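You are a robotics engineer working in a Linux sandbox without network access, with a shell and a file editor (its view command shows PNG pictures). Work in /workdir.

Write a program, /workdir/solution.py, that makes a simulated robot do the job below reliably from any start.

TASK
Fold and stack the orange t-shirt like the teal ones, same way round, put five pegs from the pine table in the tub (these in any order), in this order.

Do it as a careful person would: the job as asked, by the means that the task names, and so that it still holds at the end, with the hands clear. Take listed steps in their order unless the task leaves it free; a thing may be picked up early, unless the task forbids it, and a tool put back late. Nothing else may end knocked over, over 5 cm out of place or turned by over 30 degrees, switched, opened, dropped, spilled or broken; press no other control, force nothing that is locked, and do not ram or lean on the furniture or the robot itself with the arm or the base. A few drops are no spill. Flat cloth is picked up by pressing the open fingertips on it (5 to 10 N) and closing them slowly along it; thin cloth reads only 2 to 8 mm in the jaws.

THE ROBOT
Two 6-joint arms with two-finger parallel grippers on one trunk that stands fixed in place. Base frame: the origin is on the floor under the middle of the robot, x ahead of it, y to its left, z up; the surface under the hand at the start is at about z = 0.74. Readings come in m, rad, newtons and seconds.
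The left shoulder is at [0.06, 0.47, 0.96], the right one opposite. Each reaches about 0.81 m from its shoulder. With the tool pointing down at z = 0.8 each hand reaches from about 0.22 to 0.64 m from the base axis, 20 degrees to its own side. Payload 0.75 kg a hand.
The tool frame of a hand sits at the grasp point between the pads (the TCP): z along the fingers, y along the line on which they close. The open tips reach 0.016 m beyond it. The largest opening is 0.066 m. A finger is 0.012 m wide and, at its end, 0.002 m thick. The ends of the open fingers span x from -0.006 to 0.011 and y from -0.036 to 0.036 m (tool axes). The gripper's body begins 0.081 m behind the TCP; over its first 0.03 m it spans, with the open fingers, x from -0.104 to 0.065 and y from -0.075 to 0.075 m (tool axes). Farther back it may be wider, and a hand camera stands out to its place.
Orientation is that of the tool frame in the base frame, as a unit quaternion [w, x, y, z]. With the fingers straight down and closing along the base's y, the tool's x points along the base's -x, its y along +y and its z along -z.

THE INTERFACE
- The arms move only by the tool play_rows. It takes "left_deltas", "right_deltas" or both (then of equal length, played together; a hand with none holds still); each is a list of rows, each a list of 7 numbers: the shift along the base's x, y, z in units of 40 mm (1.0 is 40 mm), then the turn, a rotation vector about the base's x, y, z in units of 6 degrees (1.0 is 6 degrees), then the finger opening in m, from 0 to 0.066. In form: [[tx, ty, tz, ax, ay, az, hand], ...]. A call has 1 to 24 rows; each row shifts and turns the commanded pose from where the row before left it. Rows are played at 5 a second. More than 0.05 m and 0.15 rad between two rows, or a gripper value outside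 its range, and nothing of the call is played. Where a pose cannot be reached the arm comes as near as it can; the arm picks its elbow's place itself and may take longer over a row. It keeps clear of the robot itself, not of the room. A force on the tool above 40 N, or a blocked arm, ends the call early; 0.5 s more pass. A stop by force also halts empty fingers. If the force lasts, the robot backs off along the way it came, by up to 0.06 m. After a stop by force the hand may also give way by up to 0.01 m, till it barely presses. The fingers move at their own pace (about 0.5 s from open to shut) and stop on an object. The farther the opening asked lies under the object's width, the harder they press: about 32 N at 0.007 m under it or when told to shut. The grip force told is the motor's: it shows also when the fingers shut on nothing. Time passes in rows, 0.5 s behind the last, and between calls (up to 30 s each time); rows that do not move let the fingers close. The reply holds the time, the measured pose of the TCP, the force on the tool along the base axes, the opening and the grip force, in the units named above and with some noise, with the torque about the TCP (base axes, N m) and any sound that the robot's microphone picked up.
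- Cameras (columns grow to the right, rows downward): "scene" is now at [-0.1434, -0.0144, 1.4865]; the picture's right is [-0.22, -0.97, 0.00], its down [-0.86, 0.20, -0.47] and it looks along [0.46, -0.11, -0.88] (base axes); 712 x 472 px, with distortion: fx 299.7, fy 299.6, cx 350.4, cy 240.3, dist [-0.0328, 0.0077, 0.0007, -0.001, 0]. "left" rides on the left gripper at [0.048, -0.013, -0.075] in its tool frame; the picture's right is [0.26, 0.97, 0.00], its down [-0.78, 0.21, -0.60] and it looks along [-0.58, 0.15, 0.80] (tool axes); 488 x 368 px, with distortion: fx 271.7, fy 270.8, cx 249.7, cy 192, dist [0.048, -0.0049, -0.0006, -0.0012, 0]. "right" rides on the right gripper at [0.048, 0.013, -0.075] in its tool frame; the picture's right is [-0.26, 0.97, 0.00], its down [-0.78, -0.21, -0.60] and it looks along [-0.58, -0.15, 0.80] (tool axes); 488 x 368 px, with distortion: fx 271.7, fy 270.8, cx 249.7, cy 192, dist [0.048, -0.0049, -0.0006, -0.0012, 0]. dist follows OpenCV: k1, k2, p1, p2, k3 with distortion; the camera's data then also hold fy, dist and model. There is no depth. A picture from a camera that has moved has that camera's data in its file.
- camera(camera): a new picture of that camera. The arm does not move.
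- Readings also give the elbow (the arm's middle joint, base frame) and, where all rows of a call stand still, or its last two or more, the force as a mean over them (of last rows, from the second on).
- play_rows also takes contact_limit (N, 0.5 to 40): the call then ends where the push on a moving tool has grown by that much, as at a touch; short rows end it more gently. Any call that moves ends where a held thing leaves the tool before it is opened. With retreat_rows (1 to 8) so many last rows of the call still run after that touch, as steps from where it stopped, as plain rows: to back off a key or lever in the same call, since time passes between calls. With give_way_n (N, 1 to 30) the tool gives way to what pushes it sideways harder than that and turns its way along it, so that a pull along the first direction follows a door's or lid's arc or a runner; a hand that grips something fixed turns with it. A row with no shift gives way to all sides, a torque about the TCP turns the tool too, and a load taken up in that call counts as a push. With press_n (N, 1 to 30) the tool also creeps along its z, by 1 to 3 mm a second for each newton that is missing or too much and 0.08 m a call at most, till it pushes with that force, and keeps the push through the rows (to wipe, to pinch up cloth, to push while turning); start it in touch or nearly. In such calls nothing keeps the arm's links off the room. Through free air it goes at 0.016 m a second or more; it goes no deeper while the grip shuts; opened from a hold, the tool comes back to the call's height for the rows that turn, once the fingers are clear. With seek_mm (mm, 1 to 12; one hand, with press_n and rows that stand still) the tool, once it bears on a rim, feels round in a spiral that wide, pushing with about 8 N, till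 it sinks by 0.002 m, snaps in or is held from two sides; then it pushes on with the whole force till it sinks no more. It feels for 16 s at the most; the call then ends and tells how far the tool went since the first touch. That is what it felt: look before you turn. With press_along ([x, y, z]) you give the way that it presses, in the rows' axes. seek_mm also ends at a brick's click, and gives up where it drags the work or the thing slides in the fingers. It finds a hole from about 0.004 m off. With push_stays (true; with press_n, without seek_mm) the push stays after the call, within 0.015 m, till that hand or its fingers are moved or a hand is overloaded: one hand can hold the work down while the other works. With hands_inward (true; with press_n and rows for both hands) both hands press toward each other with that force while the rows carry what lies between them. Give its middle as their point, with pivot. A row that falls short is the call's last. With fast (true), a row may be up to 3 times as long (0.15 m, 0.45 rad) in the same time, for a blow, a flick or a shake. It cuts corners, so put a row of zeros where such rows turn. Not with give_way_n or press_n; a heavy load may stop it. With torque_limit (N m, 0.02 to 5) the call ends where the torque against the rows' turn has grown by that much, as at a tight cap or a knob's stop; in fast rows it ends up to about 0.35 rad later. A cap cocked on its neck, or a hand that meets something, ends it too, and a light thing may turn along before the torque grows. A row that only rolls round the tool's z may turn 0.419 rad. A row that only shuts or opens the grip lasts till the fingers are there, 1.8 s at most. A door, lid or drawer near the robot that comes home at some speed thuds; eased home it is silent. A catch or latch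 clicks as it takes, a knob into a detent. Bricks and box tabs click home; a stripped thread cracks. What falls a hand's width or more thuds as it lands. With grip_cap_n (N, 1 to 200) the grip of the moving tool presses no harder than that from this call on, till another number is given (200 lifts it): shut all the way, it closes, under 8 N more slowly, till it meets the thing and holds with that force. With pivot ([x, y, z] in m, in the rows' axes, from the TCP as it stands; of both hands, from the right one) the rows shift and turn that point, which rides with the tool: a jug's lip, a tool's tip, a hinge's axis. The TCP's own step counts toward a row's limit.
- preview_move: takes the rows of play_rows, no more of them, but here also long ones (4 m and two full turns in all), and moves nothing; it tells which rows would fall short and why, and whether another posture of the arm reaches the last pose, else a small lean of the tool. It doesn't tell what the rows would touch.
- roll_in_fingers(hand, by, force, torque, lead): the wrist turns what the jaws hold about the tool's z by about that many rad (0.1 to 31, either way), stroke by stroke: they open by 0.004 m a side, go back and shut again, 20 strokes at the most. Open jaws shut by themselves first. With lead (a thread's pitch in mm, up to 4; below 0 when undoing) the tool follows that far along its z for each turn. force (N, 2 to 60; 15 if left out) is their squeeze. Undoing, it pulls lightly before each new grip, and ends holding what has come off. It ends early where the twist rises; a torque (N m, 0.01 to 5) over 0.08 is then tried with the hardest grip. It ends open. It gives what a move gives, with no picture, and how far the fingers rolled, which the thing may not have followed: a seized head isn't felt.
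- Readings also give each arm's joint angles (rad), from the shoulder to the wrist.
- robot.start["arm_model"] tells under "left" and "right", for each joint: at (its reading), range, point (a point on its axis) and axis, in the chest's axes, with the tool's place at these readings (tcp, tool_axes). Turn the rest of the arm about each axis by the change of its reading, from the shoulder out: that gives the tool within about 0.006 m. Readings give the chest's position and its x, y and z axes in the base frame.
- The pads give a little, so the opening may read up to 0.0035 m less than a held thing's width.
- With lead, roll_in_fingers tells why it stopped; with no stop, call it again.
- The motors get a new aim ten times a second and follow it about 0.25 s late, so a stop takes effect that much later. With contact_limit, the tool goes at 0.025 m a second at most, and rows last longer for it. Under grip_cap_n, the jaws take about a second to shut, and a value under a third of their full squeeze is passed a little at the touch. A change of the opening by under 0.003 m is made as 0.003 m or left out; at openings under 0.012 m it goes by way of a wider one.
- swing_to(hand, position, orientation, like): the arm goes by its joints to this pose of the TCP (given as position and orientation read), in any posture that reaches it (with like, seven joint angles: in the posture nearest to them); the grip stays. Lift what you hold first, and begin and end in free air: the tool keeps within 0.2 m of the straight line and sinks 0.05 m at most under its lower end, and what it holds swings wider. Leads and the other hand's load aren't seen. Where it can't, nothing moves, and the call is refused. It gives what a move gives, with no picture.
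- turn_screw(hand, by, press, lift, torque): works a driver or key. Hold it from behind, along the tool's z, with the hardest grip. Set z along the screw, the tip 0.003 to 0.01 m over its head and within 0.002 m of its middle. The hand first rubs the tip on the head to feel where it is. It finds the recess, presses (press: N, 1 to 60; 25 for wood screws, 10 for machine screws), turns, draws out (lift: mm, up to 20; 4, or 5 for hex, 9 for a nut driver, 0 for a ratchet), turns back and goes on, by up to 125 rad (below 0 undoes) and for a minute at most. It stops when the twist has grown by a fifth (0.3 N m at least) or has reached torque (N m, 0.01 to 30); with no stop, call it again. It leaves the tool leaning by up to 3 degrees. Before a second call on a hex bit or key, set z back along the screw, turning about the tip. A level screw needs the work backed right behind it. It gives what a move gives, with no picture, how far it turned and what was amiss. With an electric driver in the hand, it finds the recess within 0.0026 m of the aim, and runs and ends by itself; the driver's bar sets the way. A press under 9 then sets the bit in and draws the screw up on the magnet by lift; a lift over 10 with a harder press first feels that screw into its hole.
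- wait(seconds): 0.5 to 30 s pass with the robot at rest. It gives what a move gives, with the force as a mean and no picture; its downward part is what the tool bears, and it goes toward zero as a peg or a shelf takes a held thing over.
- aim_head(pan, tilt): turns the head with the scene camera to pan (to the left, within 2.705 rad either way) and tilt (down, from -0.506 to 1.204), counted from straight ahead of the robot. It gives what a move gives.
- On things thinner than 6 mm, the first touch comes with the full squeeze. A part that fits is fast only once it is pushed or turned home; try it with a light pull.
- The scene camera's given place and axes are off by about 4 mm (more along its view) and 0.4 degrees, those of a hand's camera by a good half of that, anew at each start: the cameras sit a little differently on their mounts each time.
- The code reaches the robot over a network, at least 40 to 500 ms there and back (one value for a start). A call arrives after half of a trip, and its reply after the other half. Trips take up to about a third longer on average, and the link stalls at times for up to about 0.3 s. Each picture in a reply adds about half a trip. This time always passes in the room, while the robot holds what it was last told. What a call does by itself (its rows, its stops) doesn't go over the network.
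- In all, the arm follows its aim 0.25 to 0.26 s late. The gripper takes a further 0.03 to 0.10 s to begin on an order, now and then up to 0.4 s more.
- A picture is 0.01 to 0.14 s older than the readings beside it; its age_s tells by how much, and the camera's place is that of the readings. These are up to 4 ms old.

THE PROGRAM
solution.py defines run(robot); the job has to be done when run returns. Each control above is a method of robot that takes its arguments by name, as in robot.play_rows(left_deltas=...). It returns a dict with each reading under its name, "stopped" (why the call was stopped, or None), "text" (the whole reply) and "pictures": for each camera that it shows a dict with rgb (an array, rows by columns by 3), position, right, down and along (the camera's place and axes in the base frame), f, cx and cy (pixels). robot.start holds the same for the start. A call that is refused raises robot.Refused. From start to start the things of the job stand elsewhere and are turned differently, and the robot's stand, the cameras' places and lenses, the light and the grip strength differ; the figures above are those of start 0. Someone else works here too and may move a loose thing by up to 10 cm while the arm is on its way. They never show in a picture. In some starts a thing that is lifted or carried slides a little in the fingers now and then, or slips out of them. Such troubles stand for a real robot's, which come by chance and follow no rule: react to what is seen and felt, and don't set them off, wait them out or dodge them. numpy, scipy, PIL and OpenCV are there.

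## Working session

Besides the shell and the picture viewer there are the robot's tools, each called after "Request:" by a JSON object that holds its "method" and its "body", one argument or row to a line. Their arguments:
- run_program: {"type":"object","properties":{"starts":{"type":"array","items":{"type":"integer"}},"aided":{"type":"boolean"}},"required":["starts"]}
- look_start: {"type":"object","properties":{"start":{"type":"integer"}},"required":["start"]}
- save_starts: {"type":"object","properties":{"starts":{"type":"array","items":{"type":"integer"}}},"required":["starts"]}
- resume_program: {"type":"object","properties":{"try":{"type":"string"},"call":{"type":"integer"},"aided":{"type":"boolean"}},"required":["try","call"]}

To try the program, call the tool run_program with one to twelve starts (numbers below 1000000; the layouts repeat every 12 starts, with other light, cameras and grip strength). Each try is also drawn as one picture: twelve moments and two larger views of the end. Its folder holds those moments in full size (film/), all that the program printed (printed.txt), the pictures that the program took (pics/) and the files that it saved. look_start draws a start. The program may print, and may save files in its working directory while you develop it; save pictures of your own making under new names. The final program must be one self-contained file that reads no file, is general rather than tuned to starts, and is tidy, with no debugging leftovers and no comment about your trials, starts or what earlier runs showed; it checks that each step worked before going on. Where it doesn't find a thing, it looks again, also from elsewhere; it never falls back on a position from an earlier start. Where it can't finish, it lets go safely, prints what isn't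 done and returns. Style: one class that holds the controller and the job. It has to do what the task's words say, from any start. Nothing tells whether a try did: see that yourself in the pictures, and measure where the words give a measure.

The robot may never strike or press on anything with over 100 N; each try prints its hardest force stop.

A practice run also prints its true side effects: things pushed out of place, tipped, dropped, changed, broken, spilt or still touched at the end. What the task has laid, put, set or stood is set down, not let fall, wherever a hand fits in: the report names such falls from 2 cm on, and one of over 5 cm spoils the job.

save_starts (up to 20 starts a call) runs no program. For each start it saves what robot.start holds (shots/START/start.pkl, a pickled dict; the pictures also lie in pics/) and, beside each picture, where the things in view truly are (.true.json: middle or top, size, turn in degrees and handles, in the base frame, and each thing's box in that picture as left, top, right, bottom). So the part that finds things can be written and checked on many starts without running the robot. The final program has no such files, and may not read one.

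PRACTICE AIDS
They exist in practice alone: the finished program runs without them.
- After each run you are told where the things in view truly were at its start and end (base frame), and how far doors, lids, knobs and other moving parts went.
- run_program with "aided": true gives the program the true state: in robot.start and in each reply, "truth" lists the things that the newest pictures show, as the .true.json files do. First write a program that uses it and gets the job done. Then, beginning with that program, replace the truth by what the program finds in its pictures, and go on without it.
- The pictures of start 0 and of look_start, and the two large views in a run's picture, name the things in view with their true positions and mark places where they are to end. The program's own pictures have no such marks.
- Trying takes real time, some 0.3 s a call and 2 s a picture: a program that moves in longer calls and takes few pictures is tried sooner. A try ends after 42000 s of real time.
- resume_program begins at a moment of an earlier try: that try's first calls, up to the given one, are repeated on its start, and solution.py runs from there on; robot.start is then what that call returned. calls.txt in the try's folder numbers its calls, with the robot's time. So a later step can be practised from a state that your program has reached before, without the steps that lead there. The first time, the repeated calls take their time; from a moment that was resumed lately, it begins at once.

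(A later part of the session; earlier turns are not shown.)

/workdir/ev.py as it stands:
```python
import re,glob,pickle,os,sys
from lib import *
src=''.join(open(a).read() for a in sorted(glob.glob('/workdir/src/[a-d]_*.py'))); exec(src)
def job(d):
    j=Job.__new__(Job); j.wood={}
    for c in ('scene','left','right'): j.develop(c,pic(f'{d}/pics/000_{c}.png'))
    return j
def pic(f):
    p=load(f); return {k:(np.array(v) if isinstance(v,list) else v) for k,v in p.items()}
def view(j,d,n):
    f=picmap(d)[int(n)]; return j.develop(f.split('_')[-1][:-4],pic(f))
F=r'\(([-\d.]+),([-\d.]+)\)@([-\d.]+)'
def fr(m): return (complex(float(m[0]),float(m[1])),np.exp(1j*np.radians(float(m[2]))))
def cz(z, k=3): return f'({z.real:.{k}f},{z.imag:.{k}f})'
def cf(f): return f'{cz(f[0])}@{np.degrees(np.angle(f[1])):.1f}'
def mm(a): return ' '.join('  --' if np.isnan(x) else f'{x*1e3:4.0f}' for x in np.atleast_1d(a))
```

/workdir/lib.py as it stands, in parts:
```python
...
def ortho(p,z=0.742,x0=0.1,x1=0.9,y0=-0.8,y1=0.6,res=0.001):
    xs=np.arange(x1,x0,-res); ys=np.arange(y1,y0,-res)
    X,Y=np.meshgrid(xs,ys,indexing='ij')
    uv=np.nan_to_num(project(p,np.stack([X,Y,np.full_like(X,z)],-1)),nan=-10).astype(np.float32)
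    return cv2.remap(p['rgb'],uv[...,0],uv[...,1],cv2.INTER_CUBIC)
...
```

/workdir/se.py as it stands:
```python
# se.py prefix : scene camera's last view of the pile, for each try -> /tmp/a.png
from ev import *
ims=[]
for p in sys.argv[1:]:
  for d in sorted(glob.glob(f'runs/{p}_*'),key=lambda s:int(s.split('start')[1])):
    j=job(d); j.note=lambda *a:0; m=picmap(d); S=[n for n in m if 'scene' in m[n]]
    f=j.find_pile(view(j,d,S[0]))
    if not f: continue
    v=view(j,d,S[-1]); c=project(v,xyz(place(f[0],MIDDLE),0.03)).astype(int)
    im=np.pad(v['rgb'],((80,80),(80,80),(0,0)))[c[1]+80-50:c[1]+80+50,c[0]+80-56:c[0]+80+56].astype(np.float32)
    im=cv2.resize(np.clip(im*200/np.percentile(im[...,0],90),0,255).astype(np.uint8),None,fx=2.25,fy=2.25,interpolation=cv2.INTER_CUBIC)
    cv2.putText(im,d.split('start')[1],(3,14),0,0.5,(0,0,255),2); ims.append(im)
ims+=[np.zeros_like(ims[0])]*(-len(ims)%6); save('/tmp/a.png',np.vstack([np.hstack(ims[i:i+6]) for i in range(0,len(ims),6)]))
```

Request:
{"method": "run_program", "body": {
  "starts": [800004,800005,800006,800007,800008,800009,800010,800011,800012,800013,800014,800015]
}}

```text
start 800004: the program ran to its end; ended at 331 s after 220 calls; force stops 1, the hardest at 40 N; side effects: none; picture: runs/070_start800004/film.png
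truly, at the start (base frame, m): orange t-shirt middle [0.441, -0.265, 0.742], its own corners (two of the hem, then the upper outer ends) [[0.228, -0.454, 0.742], [0.193, -0.123, 0.742], [0.529, -0.001, 0.743], [0.582, -0.504, 0.743]], the middle of its top edge [0.643, -0.243, 0.742], 100% lying open; peg middle [0.304, 0.161, 0.748], turned 112.0 degrees; peg tub top [0.739, 0.26, 0.744], turned 75.0 degrees; peg middle [0.327, -0.06, 0.748], turned -169.0 degrees; peg middle [0.59, 0.117, 0.748], turned -60.0 degrees; peg middle [0.236, 0.002, 0.748], turned 89.0 degrees; peg middle [0.469, 0.12, 0.748], turned -23.0 degrees; tub middle [0.739, 0.26, 0.762], turned 75.0 degrees
truly, at the end (base frame, m): orange t-shirt middle [0.348, -0.614, 0.795], its own corners (two of the hem, then the upper outer ends) [[0.429, -0.566, 0.786], [0.426, -0.69, 0.788], [0.395, -0.551, 0.797], [0.393, -0.673, 0.802]], the middle of its top edge [0.46, -0.606, 0.784], 26% lying open; peg middle [0.759, 0.245, 0.752], turned 77.0 degrees; peg tub top [0.737, 0.26, 0.744], turned 75.0 degrees; peg middle [0.717, 0.266, 0.752], turned -80.0 degrees; peg middle [0.74, 0.263, 0.752], turned -95.0 degrees; peg middle [0.78, 0.263, 0.752], turned 78.0 degrees; peg middle [0.74, 0.264, 0.768], turned -98.0 degrees; folded teal t-shirt middle [0.356, -0.616, 0.771], turned -90.0 degrees; folded teal t-shirt middle [0.355, -0.613, 0.75], turned -93.0 degrees

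start 800005: the program ran to its end; ended at 355 s after 241 calls; force stops 0; side effects: none; picture: runs/070_start800005/film.png
truly, at the start (base frame, m): orange t-shirt middle [0.441, -0.265, 0.742], its own corners (two of the hem, then the upper outer ends) [[0.228, -0.454, 0.742], [0.193, -0.123, 0.742], [0.529, -0.001, 0.743], [0.582, -0.504, 0.743]], the middle of its top edge [0.643, -0.243, 0.742], 100% lying open; peg middle [0.417, 0.182, 0.748], turned -141.0 degrees; peg tub top [0.699, 0.21, 0.744], turned -175.0 degrees; peg middle [0.51, 0.151, 0.748], turned 153.0 degrees; peg middle [0.346, -0.03, 0.748], turned -105.0 degrees; peg middle [0.472, 0.042, 0.748], turned -131.0 degrees; peg middle [0.368, 0.057, 0.748], turned -48.0 degrees
truly, at the end (base frame, m): orange t-shirt middle [0.357, -0.655, 0.794], its own corners (two of the hem, then the upper outer ends) [[0.462, -0.607, 0.789], [0.441, -0.704, 0.788], [0.381, -0.582, 0.793], [0.402, -0.697, 0.801]], the middle of its top edge [0.452, -0.635, 0.805], 25% lying open; peg middle [0.734, 0.228, 0.752], turned 94.0 degrees; peg tub top [0.694, 0.212, 0.744], turned -172.0 degrees; peg middle [0.715, 0.214, 0.752], turned -85.0 degrees; peg middle [0.69, 0.222, 0.752], turned 99.0 degrees; peg middle [0.725, 0.216, 0.768], turned -87.0 degrees; peg middle [0.702, 0.213, 0.768], turned -79.0 degrees; folded teal t-shirt middle [0.354, -0.653, 0.771], turned -81.0 degrees; folded teal t-shirt middle [0.36, -0.642, 0.75], turned -83.0 degrees

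start 800006: the program ran to its end; ended at 454 s after 263 calls; force stops 1, the hardest at 40 N; side effects: none; picture: runs/070_start800006/film.png
truly, at the start (base frame, m): orange t-shirt middle [0.473, -0.122, 0.742], its own corners (two of the hem, then the upper outer ends) [[0.259, -0.31, 0.742], [0.226, 0.021, 0.742], [0.562, 0.141, 0.743], [0.612, -0.361, 0.743]], the middle of its top edge [0.675, -0.102, 0.742], 100% lying open; peg middle [0.372, 0.347, 0.748], turned 4.0 degrees; peg tub top [0.597, 0.313, 0.744], turned -99.0 degrees; peg middle [0.732, 0.304, 0.748], turned -12.0 degrees; peg middle [0.358, 0.184, 0.748], turned -87.0 degrees; peg middle [0.265, 0.137, 0.748], turned -62.0 degrees; peg middle [0.496, 0.165, 0.748], turned -126.0 degrees; tub middle [0.597, 0.313, 0.762], turned -99.0 degrees
truly, at the end (base frame, m): orange t-shirt middle [0.372, -0.503, 0.793], its own corners (two of the hem, then the upper outer ends) [[0.445, -0.462, 0.787], [0.409, -0.59, 0.794], [0.438, -0.44, 0.799], [0.412, -0.546, 0.79]], the middle of its top edge [0.492, -0.499, 0.778], 29% lying open; peg middle [0.646, 0.316, 0.752], turned -96.0 degrees; peg tub top [0.6, 0.314, 0.744], turned -101.0 degrees; peg middle [0.613, 0.323, 0.755], turned -109.0 degrees; peg middle [0.574, 0.326, 0.752], turned -93.0 degrees; peg middle [0.627, 0.314, 0.761], turned -106.0 degrees; peg middle [0.594, 0.33, 0.752], turned -96.0 degrees; folded teal t-shirt middle [0.374, -0.501, 0.771], turned -87.0 degrees; folded teal t-shirt middle [0.374, -0.497, 0.75], turned -89.0 degrees

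start 800007: the program ran to its end; ended at 457 s after 263 calls; force stops 0; side effects: none; picture: runs/070_start800007/film.png
truly, at the start (base frame, m): orange t-shirt middle [0.506, -0.167, 0.742], its own corners (two of the hem, then the upper outer ends) [[0.296, -0.361, 0.742], [0.256, -0.03, 0.742], [0.59, 0.097, 0.743], [0.65, -0.404, 0.743]], the middle of its top edge [0.707, -0.143, 0.742], 100% lying open; peg middle [0.361, 0.118, 0.748], turned 0.0 degrees; peg middle [0.285, 0.066, 0.748], turned -93.0 degrees; peg middle [0.308, 0.221, 0.748], turned 75.0 degrees; peg middle [0.645, 0.145, 0.748], turned -155.0 degrees; peg middle [0.531, 0.215, 0.748], turned -158.0 degrees; tub middle [0.693, 0.413, 0.762], turned 105.0 degrees
truly, at the end (base frame, m): orange t-shirt middle [0.491, -0.536, 0.795], its own corners (two of the hem, then the upper outer ends) [[0.552, -0.539, 0.786], [0.523, -0.608, 0.787], [0.567, -0.491, 0.785], [0.535, -0.59, 0.799]], the middle of its top edge [0.608, -0.549, 0.785], 26% lying open; peg middle [0.715, 0.426, 0.752], turned 106.0 degrees; peg tub top [0.691, 0.413, 0.744], turned 106.0 degrees; peg middle [0.694, 0.422, 0.752], turned -72.0 degrees; peg middle [0.668, 0.42, 0.752], turned -74.0 degrees; peg middle [0.709, 0.428, 0.768], turned 107.0 degrees; peg middle [0.687, 0.422, 0.768], turned 107.0 degrees; folded teal t-shirt middle [0.489, -0.534, 0.771], turned -99.0 degrees; folded teal t-shirt middle [0.49, -0.536, 0.75], turned -102.0 degrees

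start 800008: the program ran to its end; ended at 467 s after 253 calls; force stops 0; side effects: none; picture: runs/070_start800008/film.png
truly, at the start (base frame, m): orange t-shirt middle [0.441, -0.064, 0.742], its own corners (two of the hem, then the upper outer ends) [[0.228, -0.254, 0.742], [0.193, 0.077, 0.742], [0.529, 0.199, 0.743], [0.582, -0.303, 0.743]], the middle of its top edge [0.643, -0.043, 0.742], 100% lying open; peg middle [0.445, 0.352, 0.748], turned -130.0 degrees; peg tub top [0.696, 0.247, 0.744], turned -69.0 degrees; peg middle [0.225, 0.296, 0.748], turned -3.0 degrees; peg middle [0.305, 0.368, 0.748], turned 87.0 degrees; peg middle [0.444, 0.209, 0.748], turned 23.0 degrees; peg middle [0.63, 0.395, 0.748], turned 106.0 degrees; folded teal t-shirt middle [0.336, -0.394, 0.771], turned -93.0 degrees; folded teal t-shirt middle [0.334, -0.393, 0.75], turned -95.0 degrees; tub middle [0.696, 0.247, 0.762], turned -69.0 degrees
truly, at the end (base frame, m): orange t-shirt middle [0.322, -0.394, 0.794], its own corners (two of the hem, then the upper outer ends) [[0.414, -0.324, 0.783], [0.397, -0.45, 0.789], [0.37, -0.377, 0.787], [0.355, -0.462, 0.802]], the middle of its top edge [0.441, -0.422, 0.783], 27% lying open; peg middle [0.727, 0.251, 0.752], turned -70.0 degrees; peg tub top [0.687, 0.248, 0.744], turned -64.0 degrees; peg middle [0.705, 0.25, 0.752], turned 115.0 degrees; peg middle [0.686, 0.244, 0.752], turned 110.0 degrees; peg middle [0.703, 0.216, 0.768], turned 32.0 degrees; peg middle [0.699, 0.243, 0.768], turned -157.0 degrees; folded teal t-shirt middle [0.337, -0.4, 0.771], turned -98.0 degrees; folded teal t-shirt middle [0.334, -0.394, 0.75], turned -96.0 degrees

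start 800009: the program ran to its end; ended at 382 s after 246 calls; force stops 0; side effects: none; picture: runs/070_start800009/film.png
truly, at the start (base frame, m): orange t-shirt middle [0.43, -0.168, 0.742], its own corners (two of the hem, then the upper outer ends) [[0.209, -0.348, 0.742], [0.189, -0.016, 0.742], [0.529, 0.091, 0.743], [0.561, -0.412, 0.743]], the middle of its top edge [0.632, -0.155, 0.742], 100% lying open; peg middle [0.568, 0.142, 0.748], turned 24.0 degrees; peg tub top [0.571, 0.384, 0.744], turned 38.0 degrees; peg middle [0.341, 0.242, 0.748], turned -97.0 degrees; peg middle [0.289, 0.104, 0.748], turned -61.0 degrees; peg middle [0.696, 0.166, 0.748], turned 57.0 degrees; peg middle [0.254, 0.244, 0.748], turned 159.0 degrees; tub middle [0.571, 0.384, 0.762], turned 38.0 degrees
truly, at the end (base frame, m): orange t-shirt middle [0.366, -0.522, 0.795], its own corners (two of the hem, then the upper outer ends) [[0.44, -0.486, 0.787], [0.435, -0.606, 0.788], [0.42, -0.475, 0.8], [0.424, -0.553, 0.797]], the middle of its top edge [0.476, -0.507, 0.783], 27% lying open; peg middle [0.592, 0.356, 0.752], turned -142.0 degrees; peg tub top [0.571, 0.384, 0.744], turned 38.0 degrees; peg middle [0.577, 0.375, 0.752], turned 44.0 degrees; peg middle [0.553, 0.391, 0.752], turned 49.0 degrees; peg middle [0.592, 0.351, 0.768], turned 42.0 degrees; peg middle [0.566, 0.378, 0.77], turned 44.0 degrees; folded teal t-shirt middle [0.366, -0.519, 0.771], turned -88.0 degrees; folded teal t-shirt middle [0.367, -0.522, 0.75], turned -96.0 degrees; tub middle [0.571, 0.384, 0.762], turned 38.0 degrees
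truly, parts that move: top dark chest of drawers dark drawer slides from 0 (shut) to 313 (open) mm: 0 at the start, 0 to 0 on the way, 0 at the end

start 800010: the program ran to its end; ended at 327 s after 219 calls; force stops 0; side effects: peg was let fall 2 cm into its place; picture: runs/070_start800010/film.png
truly, at the start (base frame, m): orange t-shirt middle [0.47, -0.166, 0.742], its own corners (two of the hem, then the upper outer ends) [[0.266, -0.365, 0.742], [0.216, -0.036, 0.742], [0.545, 0.1, 0.742], [0.621, -0.399, 0.743]], the middle of its top edge [0.67, -0.136, 0.742], 100% lying open; peg middle [0.349, 0.16, 0.748], turned 10.0 degrees; peg tub top [0.754, 0.379, 0.744], turned -99.0 degrees; peg middle [0.421, 0.223, 0.748], turned 171.0 degrees; peg middle [0.351, 0.246, 0.748], turned -96.0 degrees; peg middle [0.622, 0.283, 0.748], turned 161.0 degrees; peg middle [0.461, 0.147, 0.748], turned -156.0 degrees; tub middle [0.754, 0.379, 0.762], turned -99.0 degrees
truly, at the end (base frame, m): orange t-shirt middle [0.324, -0.505, 0.795], its own corners (two of the hem, then the upper outer ends) [[0.374, -0.434, 0.787], [0.392, -0.536, 0.787], [0.362, -0.474, 0.787], [0.383, -0.561, 0.797]], the middle of its top edge [0.448, -0.515, 0.782], 27% lying open; peg middle [0.79, 0.363, 0.752], turned 77.0 degrees; peg tub top [0.75, 0.379, 0.744], turned -100.0 degrees; peg middle [0.752, 0.371, 0.752], turned 78.0 degrees; peg middle [0.736, 0.377, 0.752], turned -97.0 degrees; peg middle [0.769, 0.366, 0.752], turned -99.0 degrees; peg middle [0.748, 0.374, 0.768], turned -104.0 degrees; folded teal t-shirt middle [0.333, -0.502, 0.771], turned -89.0 degrees; folded teal t-shirt middle [0.331, -0.499, 0.75], turned -91.0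 degrees

start 800011: the program ran to its end; ended at 373 s after 216 calls; force stops 0; side effects: peg was let fall 2 cm into its place; picture: runs/070_start800011/film.png
truly, at the start (base frame, m): orange t-shirt middle [0.456, -0.265, 0.742], its own corners (two of the hem, then the upper outer ends) [[0.253, -0.466, 0.742], [0.201, -0.137, 0.742], [0.53, 0.002, 0.743], [0.609, -0.497, 0.743]], the middle of its top edge [0.656, -0.234, 0.742], 100% lying open; peg middle [0.279, -0.047, 0.748], turned 59.0 degrees; peg tub top [0.727, 0.302, 0.744], turned -100.0 degrees; peg middle [0.403, 0.048, 0.748], turned -93.0 degrees; peg middle [0.268, 0.188, 0.748], turned -10.0 degrees; peg middle [0.536, 0.031, 0.748], turned -4.0 degrees; peg middle [0.574, 0.121, 0.748], turned 94.0 degrees; tub middle [0.727, 0.302, 0.762], turned -100.0 degrees
truly, at the end (base frame, m): orange t-shirt middle [0.362, -0.65, 0.795], its own corners (two of the hem, then the upper outer ends) [[0.452, -0.635, 0.789], [0.429, -0.723, 0.787], [0.412, -0.592, 0.796], [0.406, -0.695, 0.795]], the middle of its top edge [0.472, -0.659, 0.783], 26% lying open; peg middle [0.74, 0.299, 0.752], turned -111.0 degrees; peg tub top [0.718, 0.303, 0.744], turned -100.0 degrees; peg middle [0.724, 0.308, 0.752], turned -92.0 degrees; peg middle [0.701, 0.311, 0.752], turned 74.0 degrees; peg middle [0.733, 0.303, 0.768], turned 75.0 degrees; peg middle [0.712, 0.306, 0.768], turned -100.0 degrees; folded teal t-shirt middle [0.367, -0.649, 0.771], turned -97.0 degrees; folded teal t-shirt middle [0.365, -0.651, 0.75], turned -99.0 degrees
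truly, parts that move: top dark chest of drawers dark drawer slides from 0 (shut) to 313 (open) mm: 0 at the start, 0 to 0 on the way, 0 at the end

start 800012: the program ran to its end; ended at 251 s after 134 calls; force stops 0; side effects: none; picture: runs/070_start800012/film.png
truly, at the start (base frame, m): orange t-shirt middle [0.441, -0.265, 0.742], its own corners (two of the hem, then the upper outer ends) [[0.228, -0.454, 0.742], [0.193, -0.123, 0.742], [0.529, -0.001, 0.743], [0.582, -0.504, 0.743]], the middle of its top edge [0.643, -0.243, 0.742], 100% lying open; peg middle [0.479, 0.058, 0.748], turned 35.0 degrees; peg tub top [0.687, 0.298, 0.744], turned 105.0 degrees; peg middle [0.379, 0.184, 0.748], turned -112.0 degrees; peg middle [0.361, 0.087, 0.748], turned -169.0 degrees; peg middle [0.577, 0.062, 0.748], turned 154.0 degrees; peg middle [0.347, 0.01, 0.748], turned 170.0 degrees; tub middle [0.687, 0.298, 0.762], turned 105.0 degrees
truly, at the end (base frame, m): orange t-shirt middle [0.5, -0.151, 0.748], its own corners (two of the hem, then the upper outer ends) [[0.303, -0.253, 0.756], [0.281, -0.136, 0.755], [0.643, -0.173, 0.755], [0.609, -0.078, 0.757]], the middle of its top edge [0.692, -0.112, 0.742], 46% lying open; peg middle [0.479, 0.058, 0.748], turned 35.0 degrees; peg tub top [0.687, 0.298, 0.744], turned 105.0 degrees; peg middle [0.379, 0.184, 0.748], turned -112.0 degrees; peg middle [0.361, 0.087, 0.748], turned -169.0 degrees; peg middle [0.577, 0.062, 0.748], turned 154.0 degrees; peg middle [0.347, 0.01, 0.748], turned 170.0 degrees; folded teal t-shirt middle [0.36, -0.629, 0.771], turned -72.0 degrees; folded teal t-shirt middle [0.358, -0.623, 0.75], turned -74.0 degrees
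Not done: folding and stacking the shirt; the hem could not be folded up.
Not done: putting five pegs in the tub; only 0 pegs are in the tub.

start 800013: the program ran to its end; ended at 377 s after 247 calls; force stops 0; side effects: none; picture: runs/070_start800013/film.png
truly, at the start (base frame, m): orange t-shirt middle [0.441, -0.065, 0.742], its own corners (two of the hem, then the upper outer ends) [[0.228, -0.254, 0.742], [0.193, 0.077, 0.742], [0.529, 0.199, 0.743], [0.582, -0.304, 0.743]], the middle of its top edge [0.643, -0.043, 0.742], 100% lying open; peg middle [0.477, 0.252, 0.748], turned -14.0 degrees; peg tub top [0.485, 0.381, 0.744], turned 180.0 degrees; peg middle [0.682, 0.378, 0.748], turned 17.0 degrees; peg middle [0.317, 0.33, 0.748], turned 176.0 degrees; peg middle [0.281, 0.264, 0.748], turned -143.0 degrees; peg middle [0.63, 0.251, 0.748], turned 26.0 degrees; tub middle [0.485, 0.381, 0.762], turned 180.0 degrees
truly, at the end (base frame, m): orange t-shirt middle [0.403, -0.449, 0.793], its own corners (two of the hem, then the upper outer ends) [[0.482, -0.39, 0.792], [0.505, -0.476, 0.793], [0.446, -0.387, 0.795], [0.455, -0.477, 0.801]], the middle of its top edge [0.514, -0.429, 0.783], 29% lying open; peg middle [0.524, 0.386, 0.752], turned 94.0 degrees; peg tub top [0.486, 0.381, 0.744], turned 180.0 degrees; peg middle [0.483, 0.393, 0.752], turned 91.0 degrees; peg middle [0.464, 0.39, 0.752], turned -88.0 degrees; peg middle [0.506, 0.392, 0.752], turned -93.0 degrees; peg middle [0.478, 0.388, 0.768], turned -84.0 degrees; folded teal t-shirt middle [0.408, -0.442, 0.771], turned -77.0 degrees; folded teal t-shirt middle [0.408, -0.434, 0.75], turned -81.0 degrees; tub middle [0.486, 0.381, 0.762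], turned 180.0 degrees
truly, parts that move: top dark chest of drawers dark drawer slides from 0 (shut) to 313 (open) mm: 0 at the start, 0 to 0 on the way, 0 at the end

start 800014: the program ran to its end; ended at 344 s after 248 calls; force stops 0; side effects: none; picture: runs/070_start800014/film.png
truly, at the start (base frame, m): orange t-shirt middle [0.488, -0.175, 0.742], its own corners (two of the hem, then the upper outer ends) [[0.275, -0.364, 0.742], [0.24, -0.033, 0.742], [0.576, 0.088, 0.743], [0.628, -0.414, 0.743]], the middle of its top edge [0.69, -0.153, 0.742], 100% lying open; peg middle [0.234, 0.299, 0.748], turned -171.0 degrees; peg tub top [0.745, 0.326, 0.744], turned 103.0 degrees; peg middle [0.57, 0.427, 0.748], turned 174.0 degrees; peg middle [0.42, 0.201, 0.748], turned -153.0 degrees; peg middle [0.536, 0.246, 0.748], turned -16.0 degrees; peg middle [0.606, 0.146, 0.748], turned -41.0 degrees
truly, at the end (base frame, m): orange t-shirt middle [0.379, -0.568, 0.794], its own corners (two of the hem, then the upper outer ends) [[0.46, -0.492, 0.787], [0.463, -0.61, 0.788], [0.432, -0.533, 0.79], [0.424, -0.613, 0.795]], the middle of its top edge [0.487, -0.555, 0.781], 26% lying open; peg middle [0.786, 0.329, 0.752], turned 96.0 degrees; peg tub top [0.743, 0.326, 0.744], turned 103.0 degrees; peg middle [0.756, 0.338, 0.752], turned -79.0 degrees; peg middle [0.737, 0.33, 0.752], turned 94.0 degrees; peg middle [0.783, 0.347, 0.768], turned 98.0 degrees; peg middle [0.754, 0.332, 0.768], turned -77.0 degrees; folded teal t-shirt middle [0.375, -0.564, 0.771], turned -87.0 degrees; folded teal t-shirt middle [0.375, -0.559, 0.75], turned -89.0 degrees
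truly, parts that move: top dark chest of drawers dark drawer slides from 0 (shut) to 313 (open) mm: 0 at the start, 0 to 0 on the way, 0 at the end

start 800015: the program ran to its end; ended at 339 s after 235 calls; force stops 0; side effects: peg was let fall 2 cm into its place; picture: runs/070_start800015/film.png
truly, at the start (base frame, m): orange t-shirt middle [0.491, -0.215, 0.742], its own corners (two of the hem, then the upper outer ends) [[0.278, -0.404, 0.742], [0.243, -0.073, 0.742], [0.579, 0.048, 0.743], [0.632, -0.454, 0.743]], the middle of its top edge [0.693, -0.193, 0.742], 100% lying open; peg middle [0.353, 0.138, 0.748], turned 177.0 degrees; peg tub top [0.721, 0.288, 0.744], turned -30.0 degrees; peg middle [0.286, 0.235, 0.748], turned -139.0 degrees; peg middle [0.578, 0.211, 0.748], turned -39.0 degrees; peg middle [0.542, 0.136, 0.748], turned 166.0 degrees; peg middle [0.299, 0.037, 0.748], turned 115.0 degrees
truly, at the end (base frame, m): orange t-shirt middle [0.412, -0.588, 0.795], its own corners (two of the hem, then the upper outer ends) [[0.504, -0.542, 0.796], [0.479, -0.645, 0.787], [0.455, -0.523, 0.794], [0.472, -0.617, 0.794]], the middle of its top edge [0.517, -0.544, 0.789], 27% lying open; peg tub top [0.711, 0.292, 0.744], turned -32.0 degrees; peg middle [0.693, 0.295, 0.752], turned -118.0 degrees; peg middle [0.719, 0.285, 0.768], turned 68.0 degrees; peg middle [0.698, 0.291, 0.768], turned -124.0 degrees; folded teal t-shirt middle [0.41, -0.588, 0.771], turned -76.0 degrees; folded teal t-shirt middle [0.408, -0.579, 0.75], turned -78.0 degrees
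```

View /workdir/runs/070_start800012/film.png

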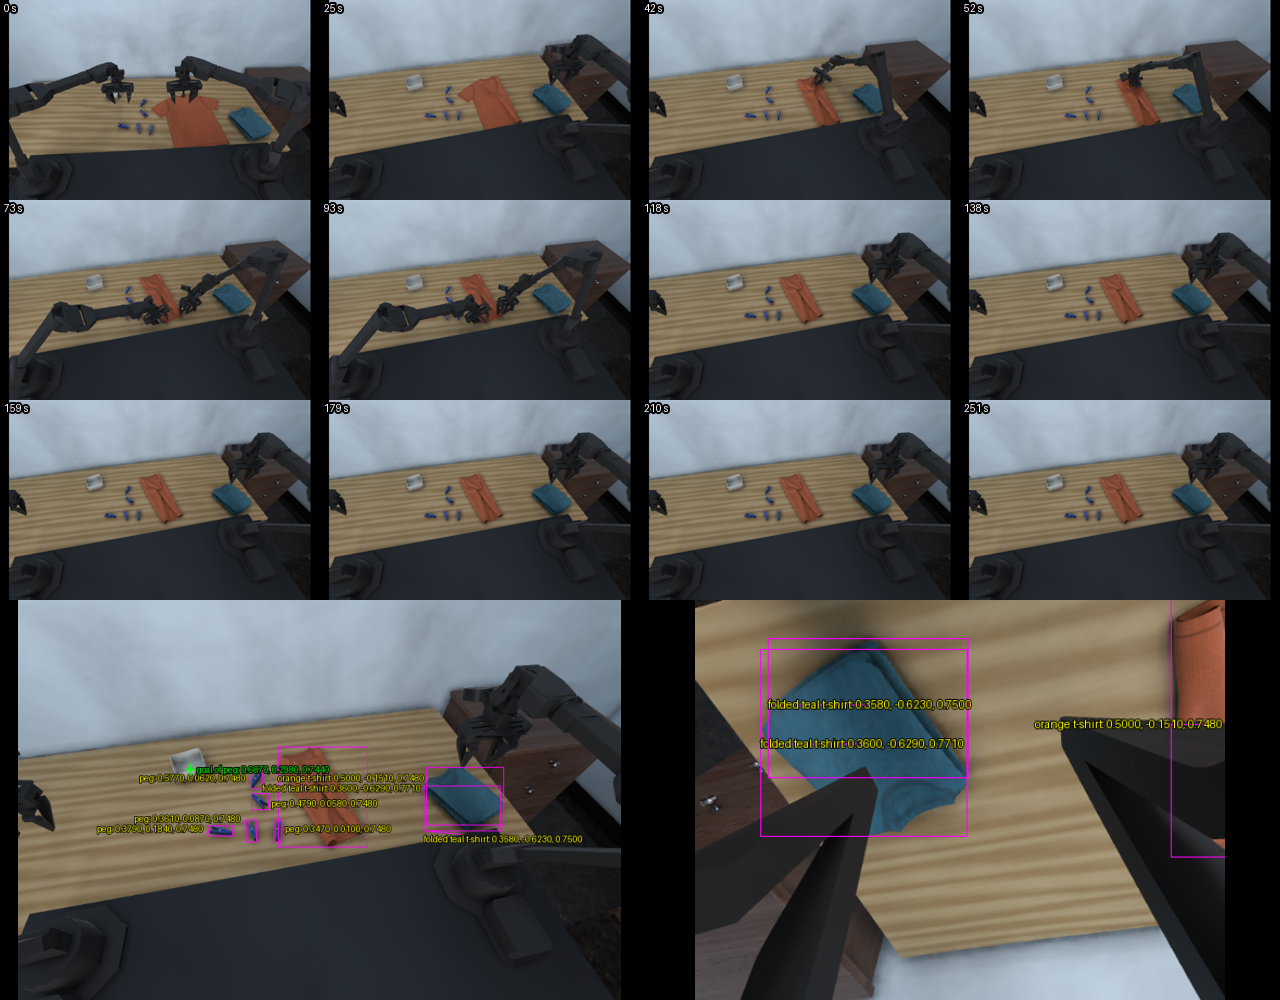

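```bash
cd /workdir && d=runs/070_start800012; sed -n 45,134p $d/calls.txt | awk '{printf "%s:%s:%s ",$1,$2,substr($4,1,4)}'; echo; ls $d/pics | grep png | tr '\n' ' '; python3 - <<'E'
import cv2,numpy as np,glob
fs=sorted(glob.glob('/workdir/runs/070_start800012/pics/*_left.png'))
fs=[fs[i] for i in (0,1,2,5,6,7)]
ims=[cv2.imread(f) for f in fs]; print(fs)
cv2.imwrite('/tmp/x.png',np.vstack([np.hstack(ims[:3]),np.hstack(ims[3:])]))
E
```

```text
45:68.1:came 46:73.0:play 47:73.1:came 48:73.2:came 49:77.8:play 50:77.9:came 51:83.0:play 52:83.0:came 53:83.1:came 54:87.8:play 55:87.8:came 56:92.9:play 57:93.0:came 58:93.1:came 59:97.7:play 60:97.8:came 61:103.0:play 62:103.0:came 63:103.1:came 64:107.7:play 65:107.8:came 66:111.9:play 67:113.3:play 68:113.3:came 69:118.1:play 70:118.1:came 71:122.2:play 72:123.6:play 73:123.6:came 74:128.3:play 75:128.3:came 76:132.4:play 77:133.8:play 78:133.8:came 79:138.4:play 80:138.5:came 81:142.6:play 82:143.9:play 83:144.0:came 84:148.7:play 85:148.7:came 86:152.8:play 87:154.2:play 88:154.2:came 89:158.8:play 90:158.9:came 91:163.0:play 92:164.4:play 93:164.4:came 94:169.1:play 95:169.1:came 96:173.2:play 97:174.6:play 98:174.6:came 99:179.3:play 100:179.3:came 101:183.4:play 102:184.8:play 103:184.8:came 104:189.5:play 105:189.5:came 106:193.6:play 107:195.0:play 108:195.0:came 109:199.7:play 110:199.8:came 111:203.8:play 112:205.2:play 113:205.3:came 114:209.9:play 115:209.9:came 116:214.0:play 117:215.4:play 118:215.4:came 119:220.1:play 120:220.2:came 121:224.2:play 122:225.6:play 123:225.7:came 124:230.5:play 125:230.6:came 126:234.6:play 127:236.0:play 128:236.1:came 129:240.7:play 130:240.8:came 131:244.8:play 132:246.2:play 133:246.3:came 134:250.9:play 
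000_left.png 000_right.png 000_scene.png 003_scene.png 005_right.png 020_scene.png 021_scene.png 023_right.png 040_scene.png 041_scene.png 055_scene.png 057_left.png 058_right.png 061_scene.png 064_left.png 065_right.png 067_scene.png 070_left.png 071_right.png 073_scene.png 076_left.png 077_right.png 079_scene.png 082_left.png 085_scene.png 088_left.png 091_scene.png 094_left.png 097_scene.png 100_left.png 103_scene.png 106_left.png 109_scene.png 112_left.png 115_scene.png 118_left.png 121_scene.png 124_left.png 127_scene.png 130_left.png 133_scene.png 136_left.png 138_scene.png 141_left.png 143_scene.png 146_left.png 148_scene.png 151_left.png 153_scene.png 156_left.png ['/workdir/runs/070_start800012/pics/000_left.png', '/workdir/runs/070_start800012/pics/057_left.png', '/workdir/runs/070_start800012/pics/064_left.png', '/workdir/runs/070_start800012/pics/082_left.png', '/workdir/runs/070_start800012/pics/088_left.png', '/workdir/runs/070_start800012/pics/094_left.png']
```

View /tmp/x.png

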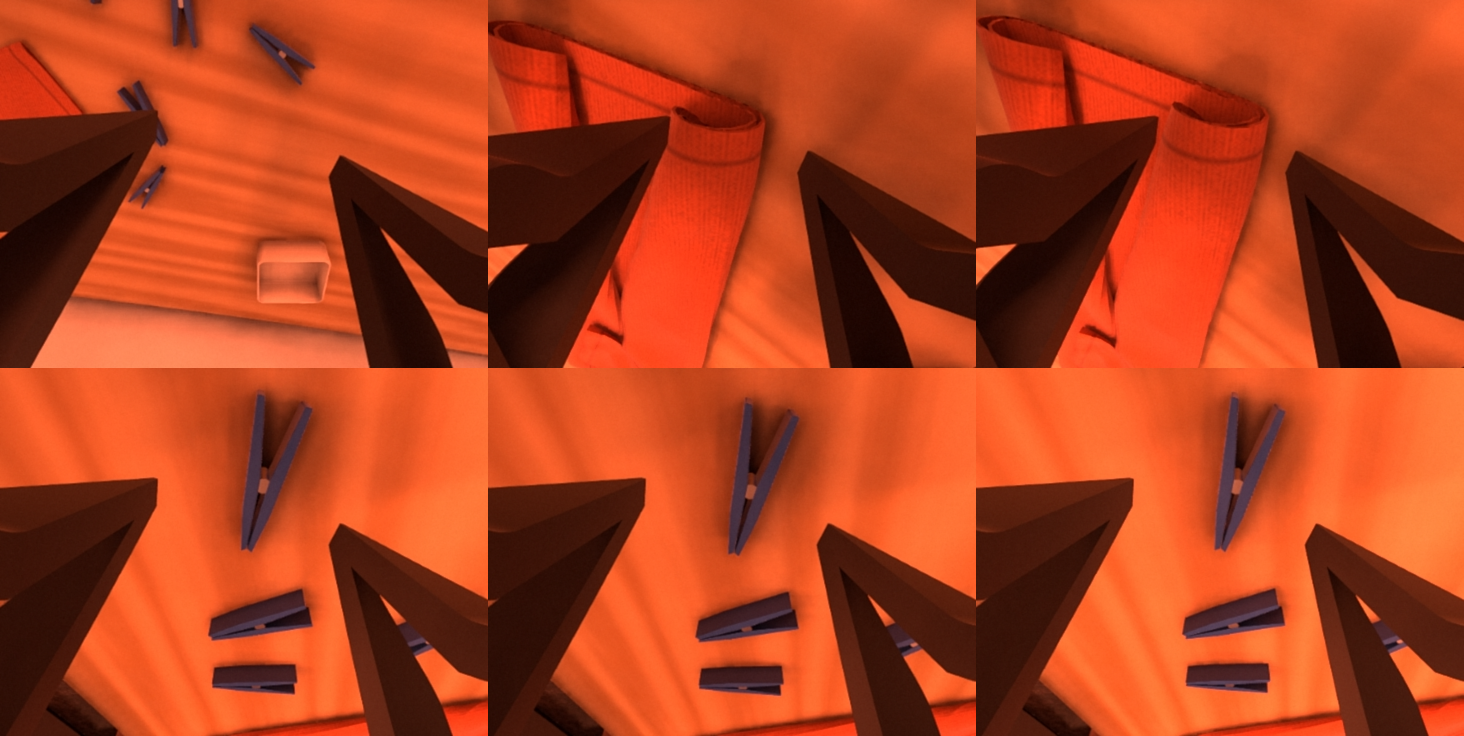

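```bash
cd /workdir && cat > cast.py <<'E'
from ev import *
def starts():
    D={}
    for f in glob.glob('shots/*/pics/000_scene.png')+glob.glob('runs/*/pics/000_scene.png'):
        d=f[:-19]; D.setdefault(int(re.findall(r'\d+',d)[-1]),d)
    return D
def chroma(rgb):
    rgb=rgb.astype(np.float32)+4; return np.log(rgb[...,0]/rgb[...,1]),np.log(rgb[...,2]/rgb[...,1]),rgb.mean(-1)
if __name__=='__main__':
    R=[]; D=starts()
    for n,d in sorted(D.items()):
        r=[n]
        for c in ('scene','left','right'):
            p=pic(f'{d}/pics/000_{c}.png')
            if c=='scene':
                px=ortho(p,0.74,0.2,0.7,0.1,0.7,0.005).reshape(-1,3); px=px[px.mean(1)>0.5*np.percentile(px.mean(1),90)]
            else: px=(p['rgb'][170:250,10:60] if c=='left' else p['rgb'][170:250,-60:-10]).reshape(-1,3)
            r+=list(chroma(np.median(px,axis=0)))+[(p['rgb']>=253).any(-1).mean()]
        R.append(r)
    R=np.array(R); np.set_printoptions(precision=2,suppress=True,linewidth=160)
    print(len(R)); print(np.percentile(R[:,1:],[0,2,10,50,90,98,100],axis=0))
    z=np.abs(R-np.median(R,0))[:,[1,2,5,6,9,10]].max(1)
    for k in np.argsort(-z)[:14]: print(int(R[k,0]),R[k,1:])
E
python3 cast.py; cat runs/070_start800012/pics/000_left.json | head -40 | tr -d '\n '; python3 fq.py 070; python3 se.py 070
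```

```text
194
[[  0.03  -0.37  87.     0.    -0.13  -0.74  16.33   0.    -0.1   -0.18  11.67   0.  ]
 [  0.05  -0.35 112.86   0.    -0.09  -0.15  18.86   0.    -0.07  -0.13  16.95   0.  ]
 [  0.09  -0.32 121.77   0.    -0.05  -0.1   22.33   0.     0.    -0.09  21.33   0.  ]
 [  0.13  -0.28 143.5    0.     0.    -0.03  32.83   0.     0.06  -0.03  26.67   0.  ]
 [  0.17  -0.24 162.9    0.02   0.07   0.04  42.33   0.     0.14   0.03  33.57   0.  ]
 [  0.2   -0.21 178.51   0.1    0.1    0.08  50.33   0.07   0.21   0.06  37.14   0.03]
 [  0.22  -0.18 207.33   0.18   1.05   0.1   59.33   0.16   0.22   0.1   40.     0.06]]
800012 [  0.16  -0.27 102.67   0.     1.05  -0.74  30.33   0.07   0.     0.04  24.33   0.  ]
800011 [  0.12  -0.3  129.     0.     0.1   -0.2   31.67   0.     0.04   0.    26.33   0.  ]
700012 [  0.12  -0.24 148.33   0.     0.04   0.    24.33   0.     0.22  -0.04  30.     0.  ]
800006 [  0.19  -0.35 170.     0.     0.11  -0.15  34.67   0.     0.22  -0.18  24.67   0.  ]
10 [  0.1   -0.26 135.33   0.     0.06  -0.06  32.     0.    -0.1    0.    21.33   0.  ]
30 [  0.17  -0.29 163.     0.1   -0.04   0.04  23.     0.    -0.1    0.04  21.67   0.  ]
60 [  0.19  -0.37 155.67   0.     0.08  -0.18  23.33   0.     0.03  -0.1   32.33   0.  ]
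84 [  0.15  -0.29 160.33   0.     0.03  -0.07  30.67   0.     0.21  -0.15  21.67   0.  ]
500006 [  0.08  -0.26 151.67   0.    -0.04   0.    45.33   0.     0.21  -0.11  31.33   0.  ]
700010 [  0.11  -0.28 159.     0.04   0.    -0.02  40.67   0.     0.21  -0.08  27.33   0.  ]
31 [  0.17  -0.29 153.67   0.     0.04   0.04  27.67   0.    -0.08   0.07  27.     0.  ]
500009 [  0.11  -0.27 118.     0.     0.04  -0.04  28.     0.    -0.08   0.    26.33   0.  ]
20 [  0.1   -0.23 143.67   0.    -0.02   0.    40.67   0.    -0.07   0.1   28.33   0.  ]
13 [  0.18  -0.35 154.67   0.     0.02  -0.16  39.33   0.     0.15  -0.17  32.     0.  ]
{"position":[0.3393,0.1442,1.0495],"right":[-0.2537,0.9672,0.0118],"down":[0.7828,0.1982,0.5899],"along":[0.5683,0.1589,-0.8074],"f":271.7,"cx":249.7,"cy":192.0,"fy":270.8,"dist":[0.048,-0.0049,-0.0006,-0.0012,0],"model":"radial","age_s":0.042}800004  227  186   89    1 |   -1   -0   -3   -0 |    4    9    7    3 |    9    5 2 
800005  223  182   89    0 |   -8    2   -8    1 |    4   10    2    8 |    9   -3 4 
800006  241  196   88   -4 |    1   11    9    2 |    3   10    8    1 |   -1   23 6 
800007  224  178   90    0 |   -8    3   -7   -4 |    2    6    6    6 |    9   23 3 
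800008  241  190   86   -5 |    4   11    2    1 |    3   15    1   10 |  -19    5 6 
800009  223  199   81    7 |   -5    5    0   12 |    7    8   22    8 |   25    9 6 
800010  238  173   90   -2 |    1   10   -4  -12 |    2   10    2    9 |  -13   13 3 
800011  225  179   89    0 |   -3   -1   -2   -8 |    4    7    7    5 |    1    7 2 
800012 no top view 'NoneType' object is not subscriptable
800013  226  196   90    0 |   -3   -0    5    2 |    2    7    6    5 |    1    9 4 
800014  223  185   89    2 |  -15    7    1   -3 |    4   10    2    8 |    3   17 3 
800015  227  192   87   -0 |   -9    8    2    1 |    4    5    7    7 |   15   13 3 
        226  186   89    0 |   -3    5    0    1 |    4    9    6    7 |    3    9
          7    8    3    3 |    5    4    5    6 |    1    2    5    3 |   12    8
          L    W fill  rot | over: near far r l  | stick near far r l  | collar v,u looks
```

View /tmp/e.png

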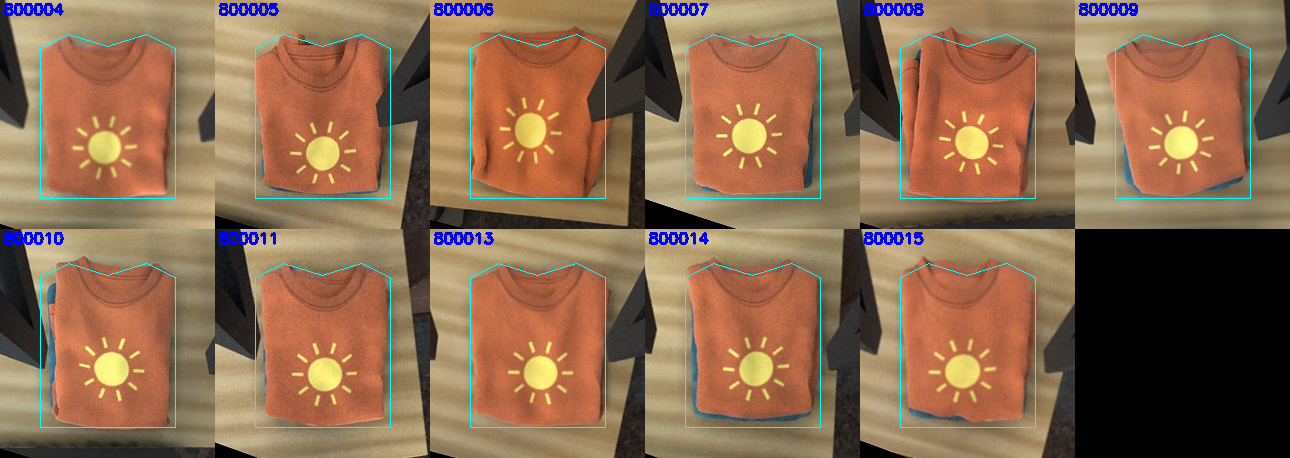

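View /tmp/a.png

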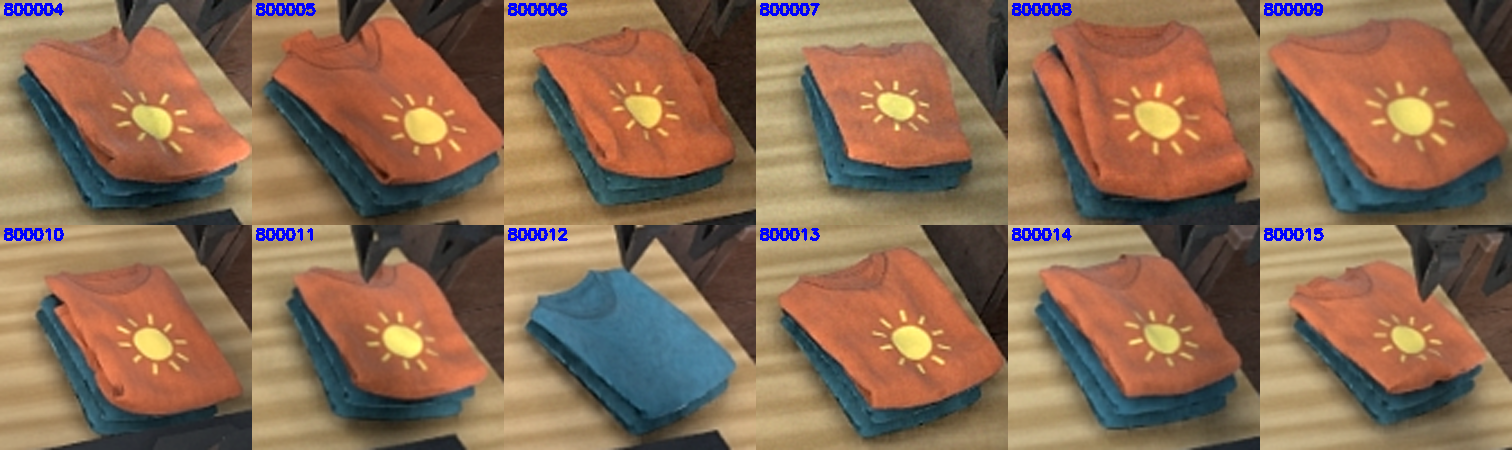

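Request:
{"method": "save_starts", "body": {
  "starts": [810000,810001,810002,810003,810004,810005,810006,810007,810008,810009,810010,810011,810012,810013,810014,810015,810016,810017,810018,810019]
}}

```text
shots/810000: start.pkl, pics/000_scene.true.json, pics/000_right.true.json, pics/000_left.true.json
shots/810001: start.pkl, pics/000_scene.true.json, pics/000_right.true.json, pics/000_left.true.json
shots/810002: start.pkl, pics/000_scene.true.json, pics/000_right.true.json, pics/000_left.true.json
shots/810003: start.pkl, pics/000_scene.true.json, pics/000_right.true.json, pics/000_left.true.json
shots/810004: start.pkl, pics/000_scene.true.json, pics/000_right.true.json, pics/000_left.true.json
shots/810005: start.pkl, pics/000_scene.true.json, pics/000_right.true.json, pics/000_left.true.json
shots/810006: start.pkl, pics/000_scene.true.json, pics/000_right.true.json, pics/000_left.true.json
shots/810007: start.pkl, pics/000_scene.true.json, pics/000_right.true.json, pics/000_left.true.json
shots/810008: start.pkl, pics/000_scene.true.json, pics/000_right.true.json, pics/000_left.true.json
shots/810009: start.pkl, pics/000_scene.true.json, pics/000_right.true.json, pics/000_left.true.json
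shots/810010: start.pkl, pics/000_scene.true.json, pics/000_right.true.json, pics/000_left.true.json
shots/810011: start.pkl, pics/000_scene.true.json, pics/000_right.true.json, pics/000_left.true.json
shots/810012: start.pkl, pics/000_scene.true.json, pics/000_right.true.json, pics/000_left.true.json
shots/810013: start.pkl, pics/000_scene.true.json, pics/000_right.true.json, pics/000_left.true.json
shots/810014: start.pkl, pics/000_scene.true.json, pics/000_right.true.json, pics/000_left.true.json
shots/810015: start.pkl, pics/000_scene.true.json, pics/000_right.true.json, pics/000_left.true.json
shots/810016: start.pkl, pics/000_scene.true.json, pics/000_right.true.json, pics/000_left.true.json
shots/810017: start.pkl, pics/000_scene.true.json, pics/000_right.true.json, pics/000_left.true.json
shots/810018: start.pkl, pics/000_scene.true.json, pics/000_right.true.json, pics/000_left.true.json
shots/810019: start.pkl, pics/000_scene.true.json, pics/000_right.true.json, pics/000_left.true.json
```

Request:
{"method": "save_starts", "body": {
  "starts": [1000,1001,1002,1003,1004,1005,1006,1007,1008,1009,1010,1011,1012,1013,1014,1015,1016,1017,1018,1019]
}}

```text
shots/1000: start.pkl, pics/000_scene.true.json, pics/000_right.true.json, pics/000_left.true.json
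shots/1001: start.pkl, pics/000_scene.true.json, pics/000_right.true.json, pics/000_left.true.json
shots/1002: start.pkl, pics/000_scene.true.json, pics/000_right.true.json, pics/000_left.true.json
shots/1003: start.pkl, pics/000_scene.true.json, pics/000_right.true.json, pics/000_left.true.json
shots/1004: start.pkl, pics/000_scene.true.json, pics/000_right.true.json, pics/000_left.true.json
shots/1005: start.pkl, pics/000_scene.true.json, pics/000_right.true.json, pics/000_left.true.json
shots/1006: start.pkl, pics/000_scene.true.json, pics/000_right.true.json, pics/000_left.true.json
shots/1007: start.pkl, pics/000_scene.true.json, pics/000_right.true.json, pics/000_left.true.json
shots/1008: start.pkl, pics/000_scene.true.json, pics/000_right.true.json, pics/000_left.true.json
shots/1009: start.pkl, pics/000_scene.true.json, pics/000_right.true.json, pics/000_left.true.json
shots/1010: start.pkl, pics/000_scene.true.json, pics/000_right.true.json, pics/000_left.true.json
shots/1011: start.pkl, pics/000_scene.true.json, pics/000_right.true.json, pics/000_left.true.json
shots/1012: start.pkl, pics/000_scene.true.json, pics/000_right.true.json, pics/000_left.true.json
shots/1013: start.pkl, pics/000_scene.true.json, pics/000_right.true.json, pics/000_left.true.json
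shots/1014: start.pkl, pics/000_scene.true.json, pics/000_right.true.json, pics/000_left.true.json
shots/1015: start.pkl, pics/000_scene.true.json, pics/000_right.true.json, pics/000_left.true.json
shots/1016: start.pkl, pics/000_scene.true.json, pics/000_right.true.json, pics/000_left.true.json
shots/1017: start.pkl, pics/000_scene.true.json, pics/000_right.true.json, pics/000_left.true.json
shots/1018: start.pkl, pics/000_scene.true.json, pics/000_right.true.json, pics/000_left.true.json
shots/1019: start.pkl, pics/000_scene.true.json, pics/000_right.true.json, pics/000_left.true.json
```

Request:
{"method": "save_starts", "body": {
  "starts": [300,301,302,303,304,305,306,307,308,309,310,311,312,313,314,315,316,317,318,319]
}}

```text
shots/300: start.pkl, pics/000_scene.true.json, pics/000_right.true.json, pics/000_left.true.json
shots/301: start.pkl, pics/000_scene.true.json, pics/000_right.true.json, pics/000_left.true.json
shots/302: start.pkl, pics/000_scene.true.json, pics/000_right.true.json, pics/000_left.true.json
shots/303: start.pkl, pics/000_scene.true.json, pics/000_right.true.json, pics/000_left.true.json
shots/304: start.pkl, pics/000_scene.true.json, pics/000_right.true.json, pics/000_left.true.json
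shots/305: start.pkl, pics/000_scene.true.json, pics/000_right.true.json, pics/000_left.true.json
shots/306: start.pkl, pics/000_scene.true.json, pics/000_right.true.json, pics/000_left.true.json
shots/307: start.pkl, pics/000_scene.true.json, pics/000_right.true.json, pics/000_left.true.json
shots/308: start.pkl, pics/000_scene.true.json, pics/000_right.true.json, pics/000_left.true.json
shots/309: start.pkl, pics/000_scene.true.json, pics/000_right.true.json, pics/000_left.true.json
shots/310: start.pkl, pics/000_scene.true.json, pics/000_right.true.json, pics/000_left.true.json
shots/311: start.pkl, pics/000_scene.true.json, pics/000_right.true.json, pics/000_left.true.json
shots/312: start.pkl, pics/000_scene.true.json, pics/000_right.true.json, pics/000_left.true.json
shots/313: start.pkl, pics/000_scene.true.json, pics/000_right.true.json, pics/000_left.true.json
shots/314: start.pkl, pics/000_scene.true.json, pics/000_right.true.json, pics/000_left.true.json
shots/315: start.pkl, pics/000_scene.true.json, pics/000_right.true.json, pics/000_left.true.json
shots/316: start.pkl, pics/000_scene.true.json, pics/000_right.true.json, pics/000_left.true.json
shots/317: start.pkl, pics/000_scene.true.json, pics/000_right.true.json, pics/000_left.true.json
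shots/318: start.pkl, pics/000_scene.true.json, pics/000_right.true.json, pics/000_left.true.json
shots/319: start.pkl, pics/000_scene.true.json, pics/000_right.true.json, pics/000_left.true.json
```

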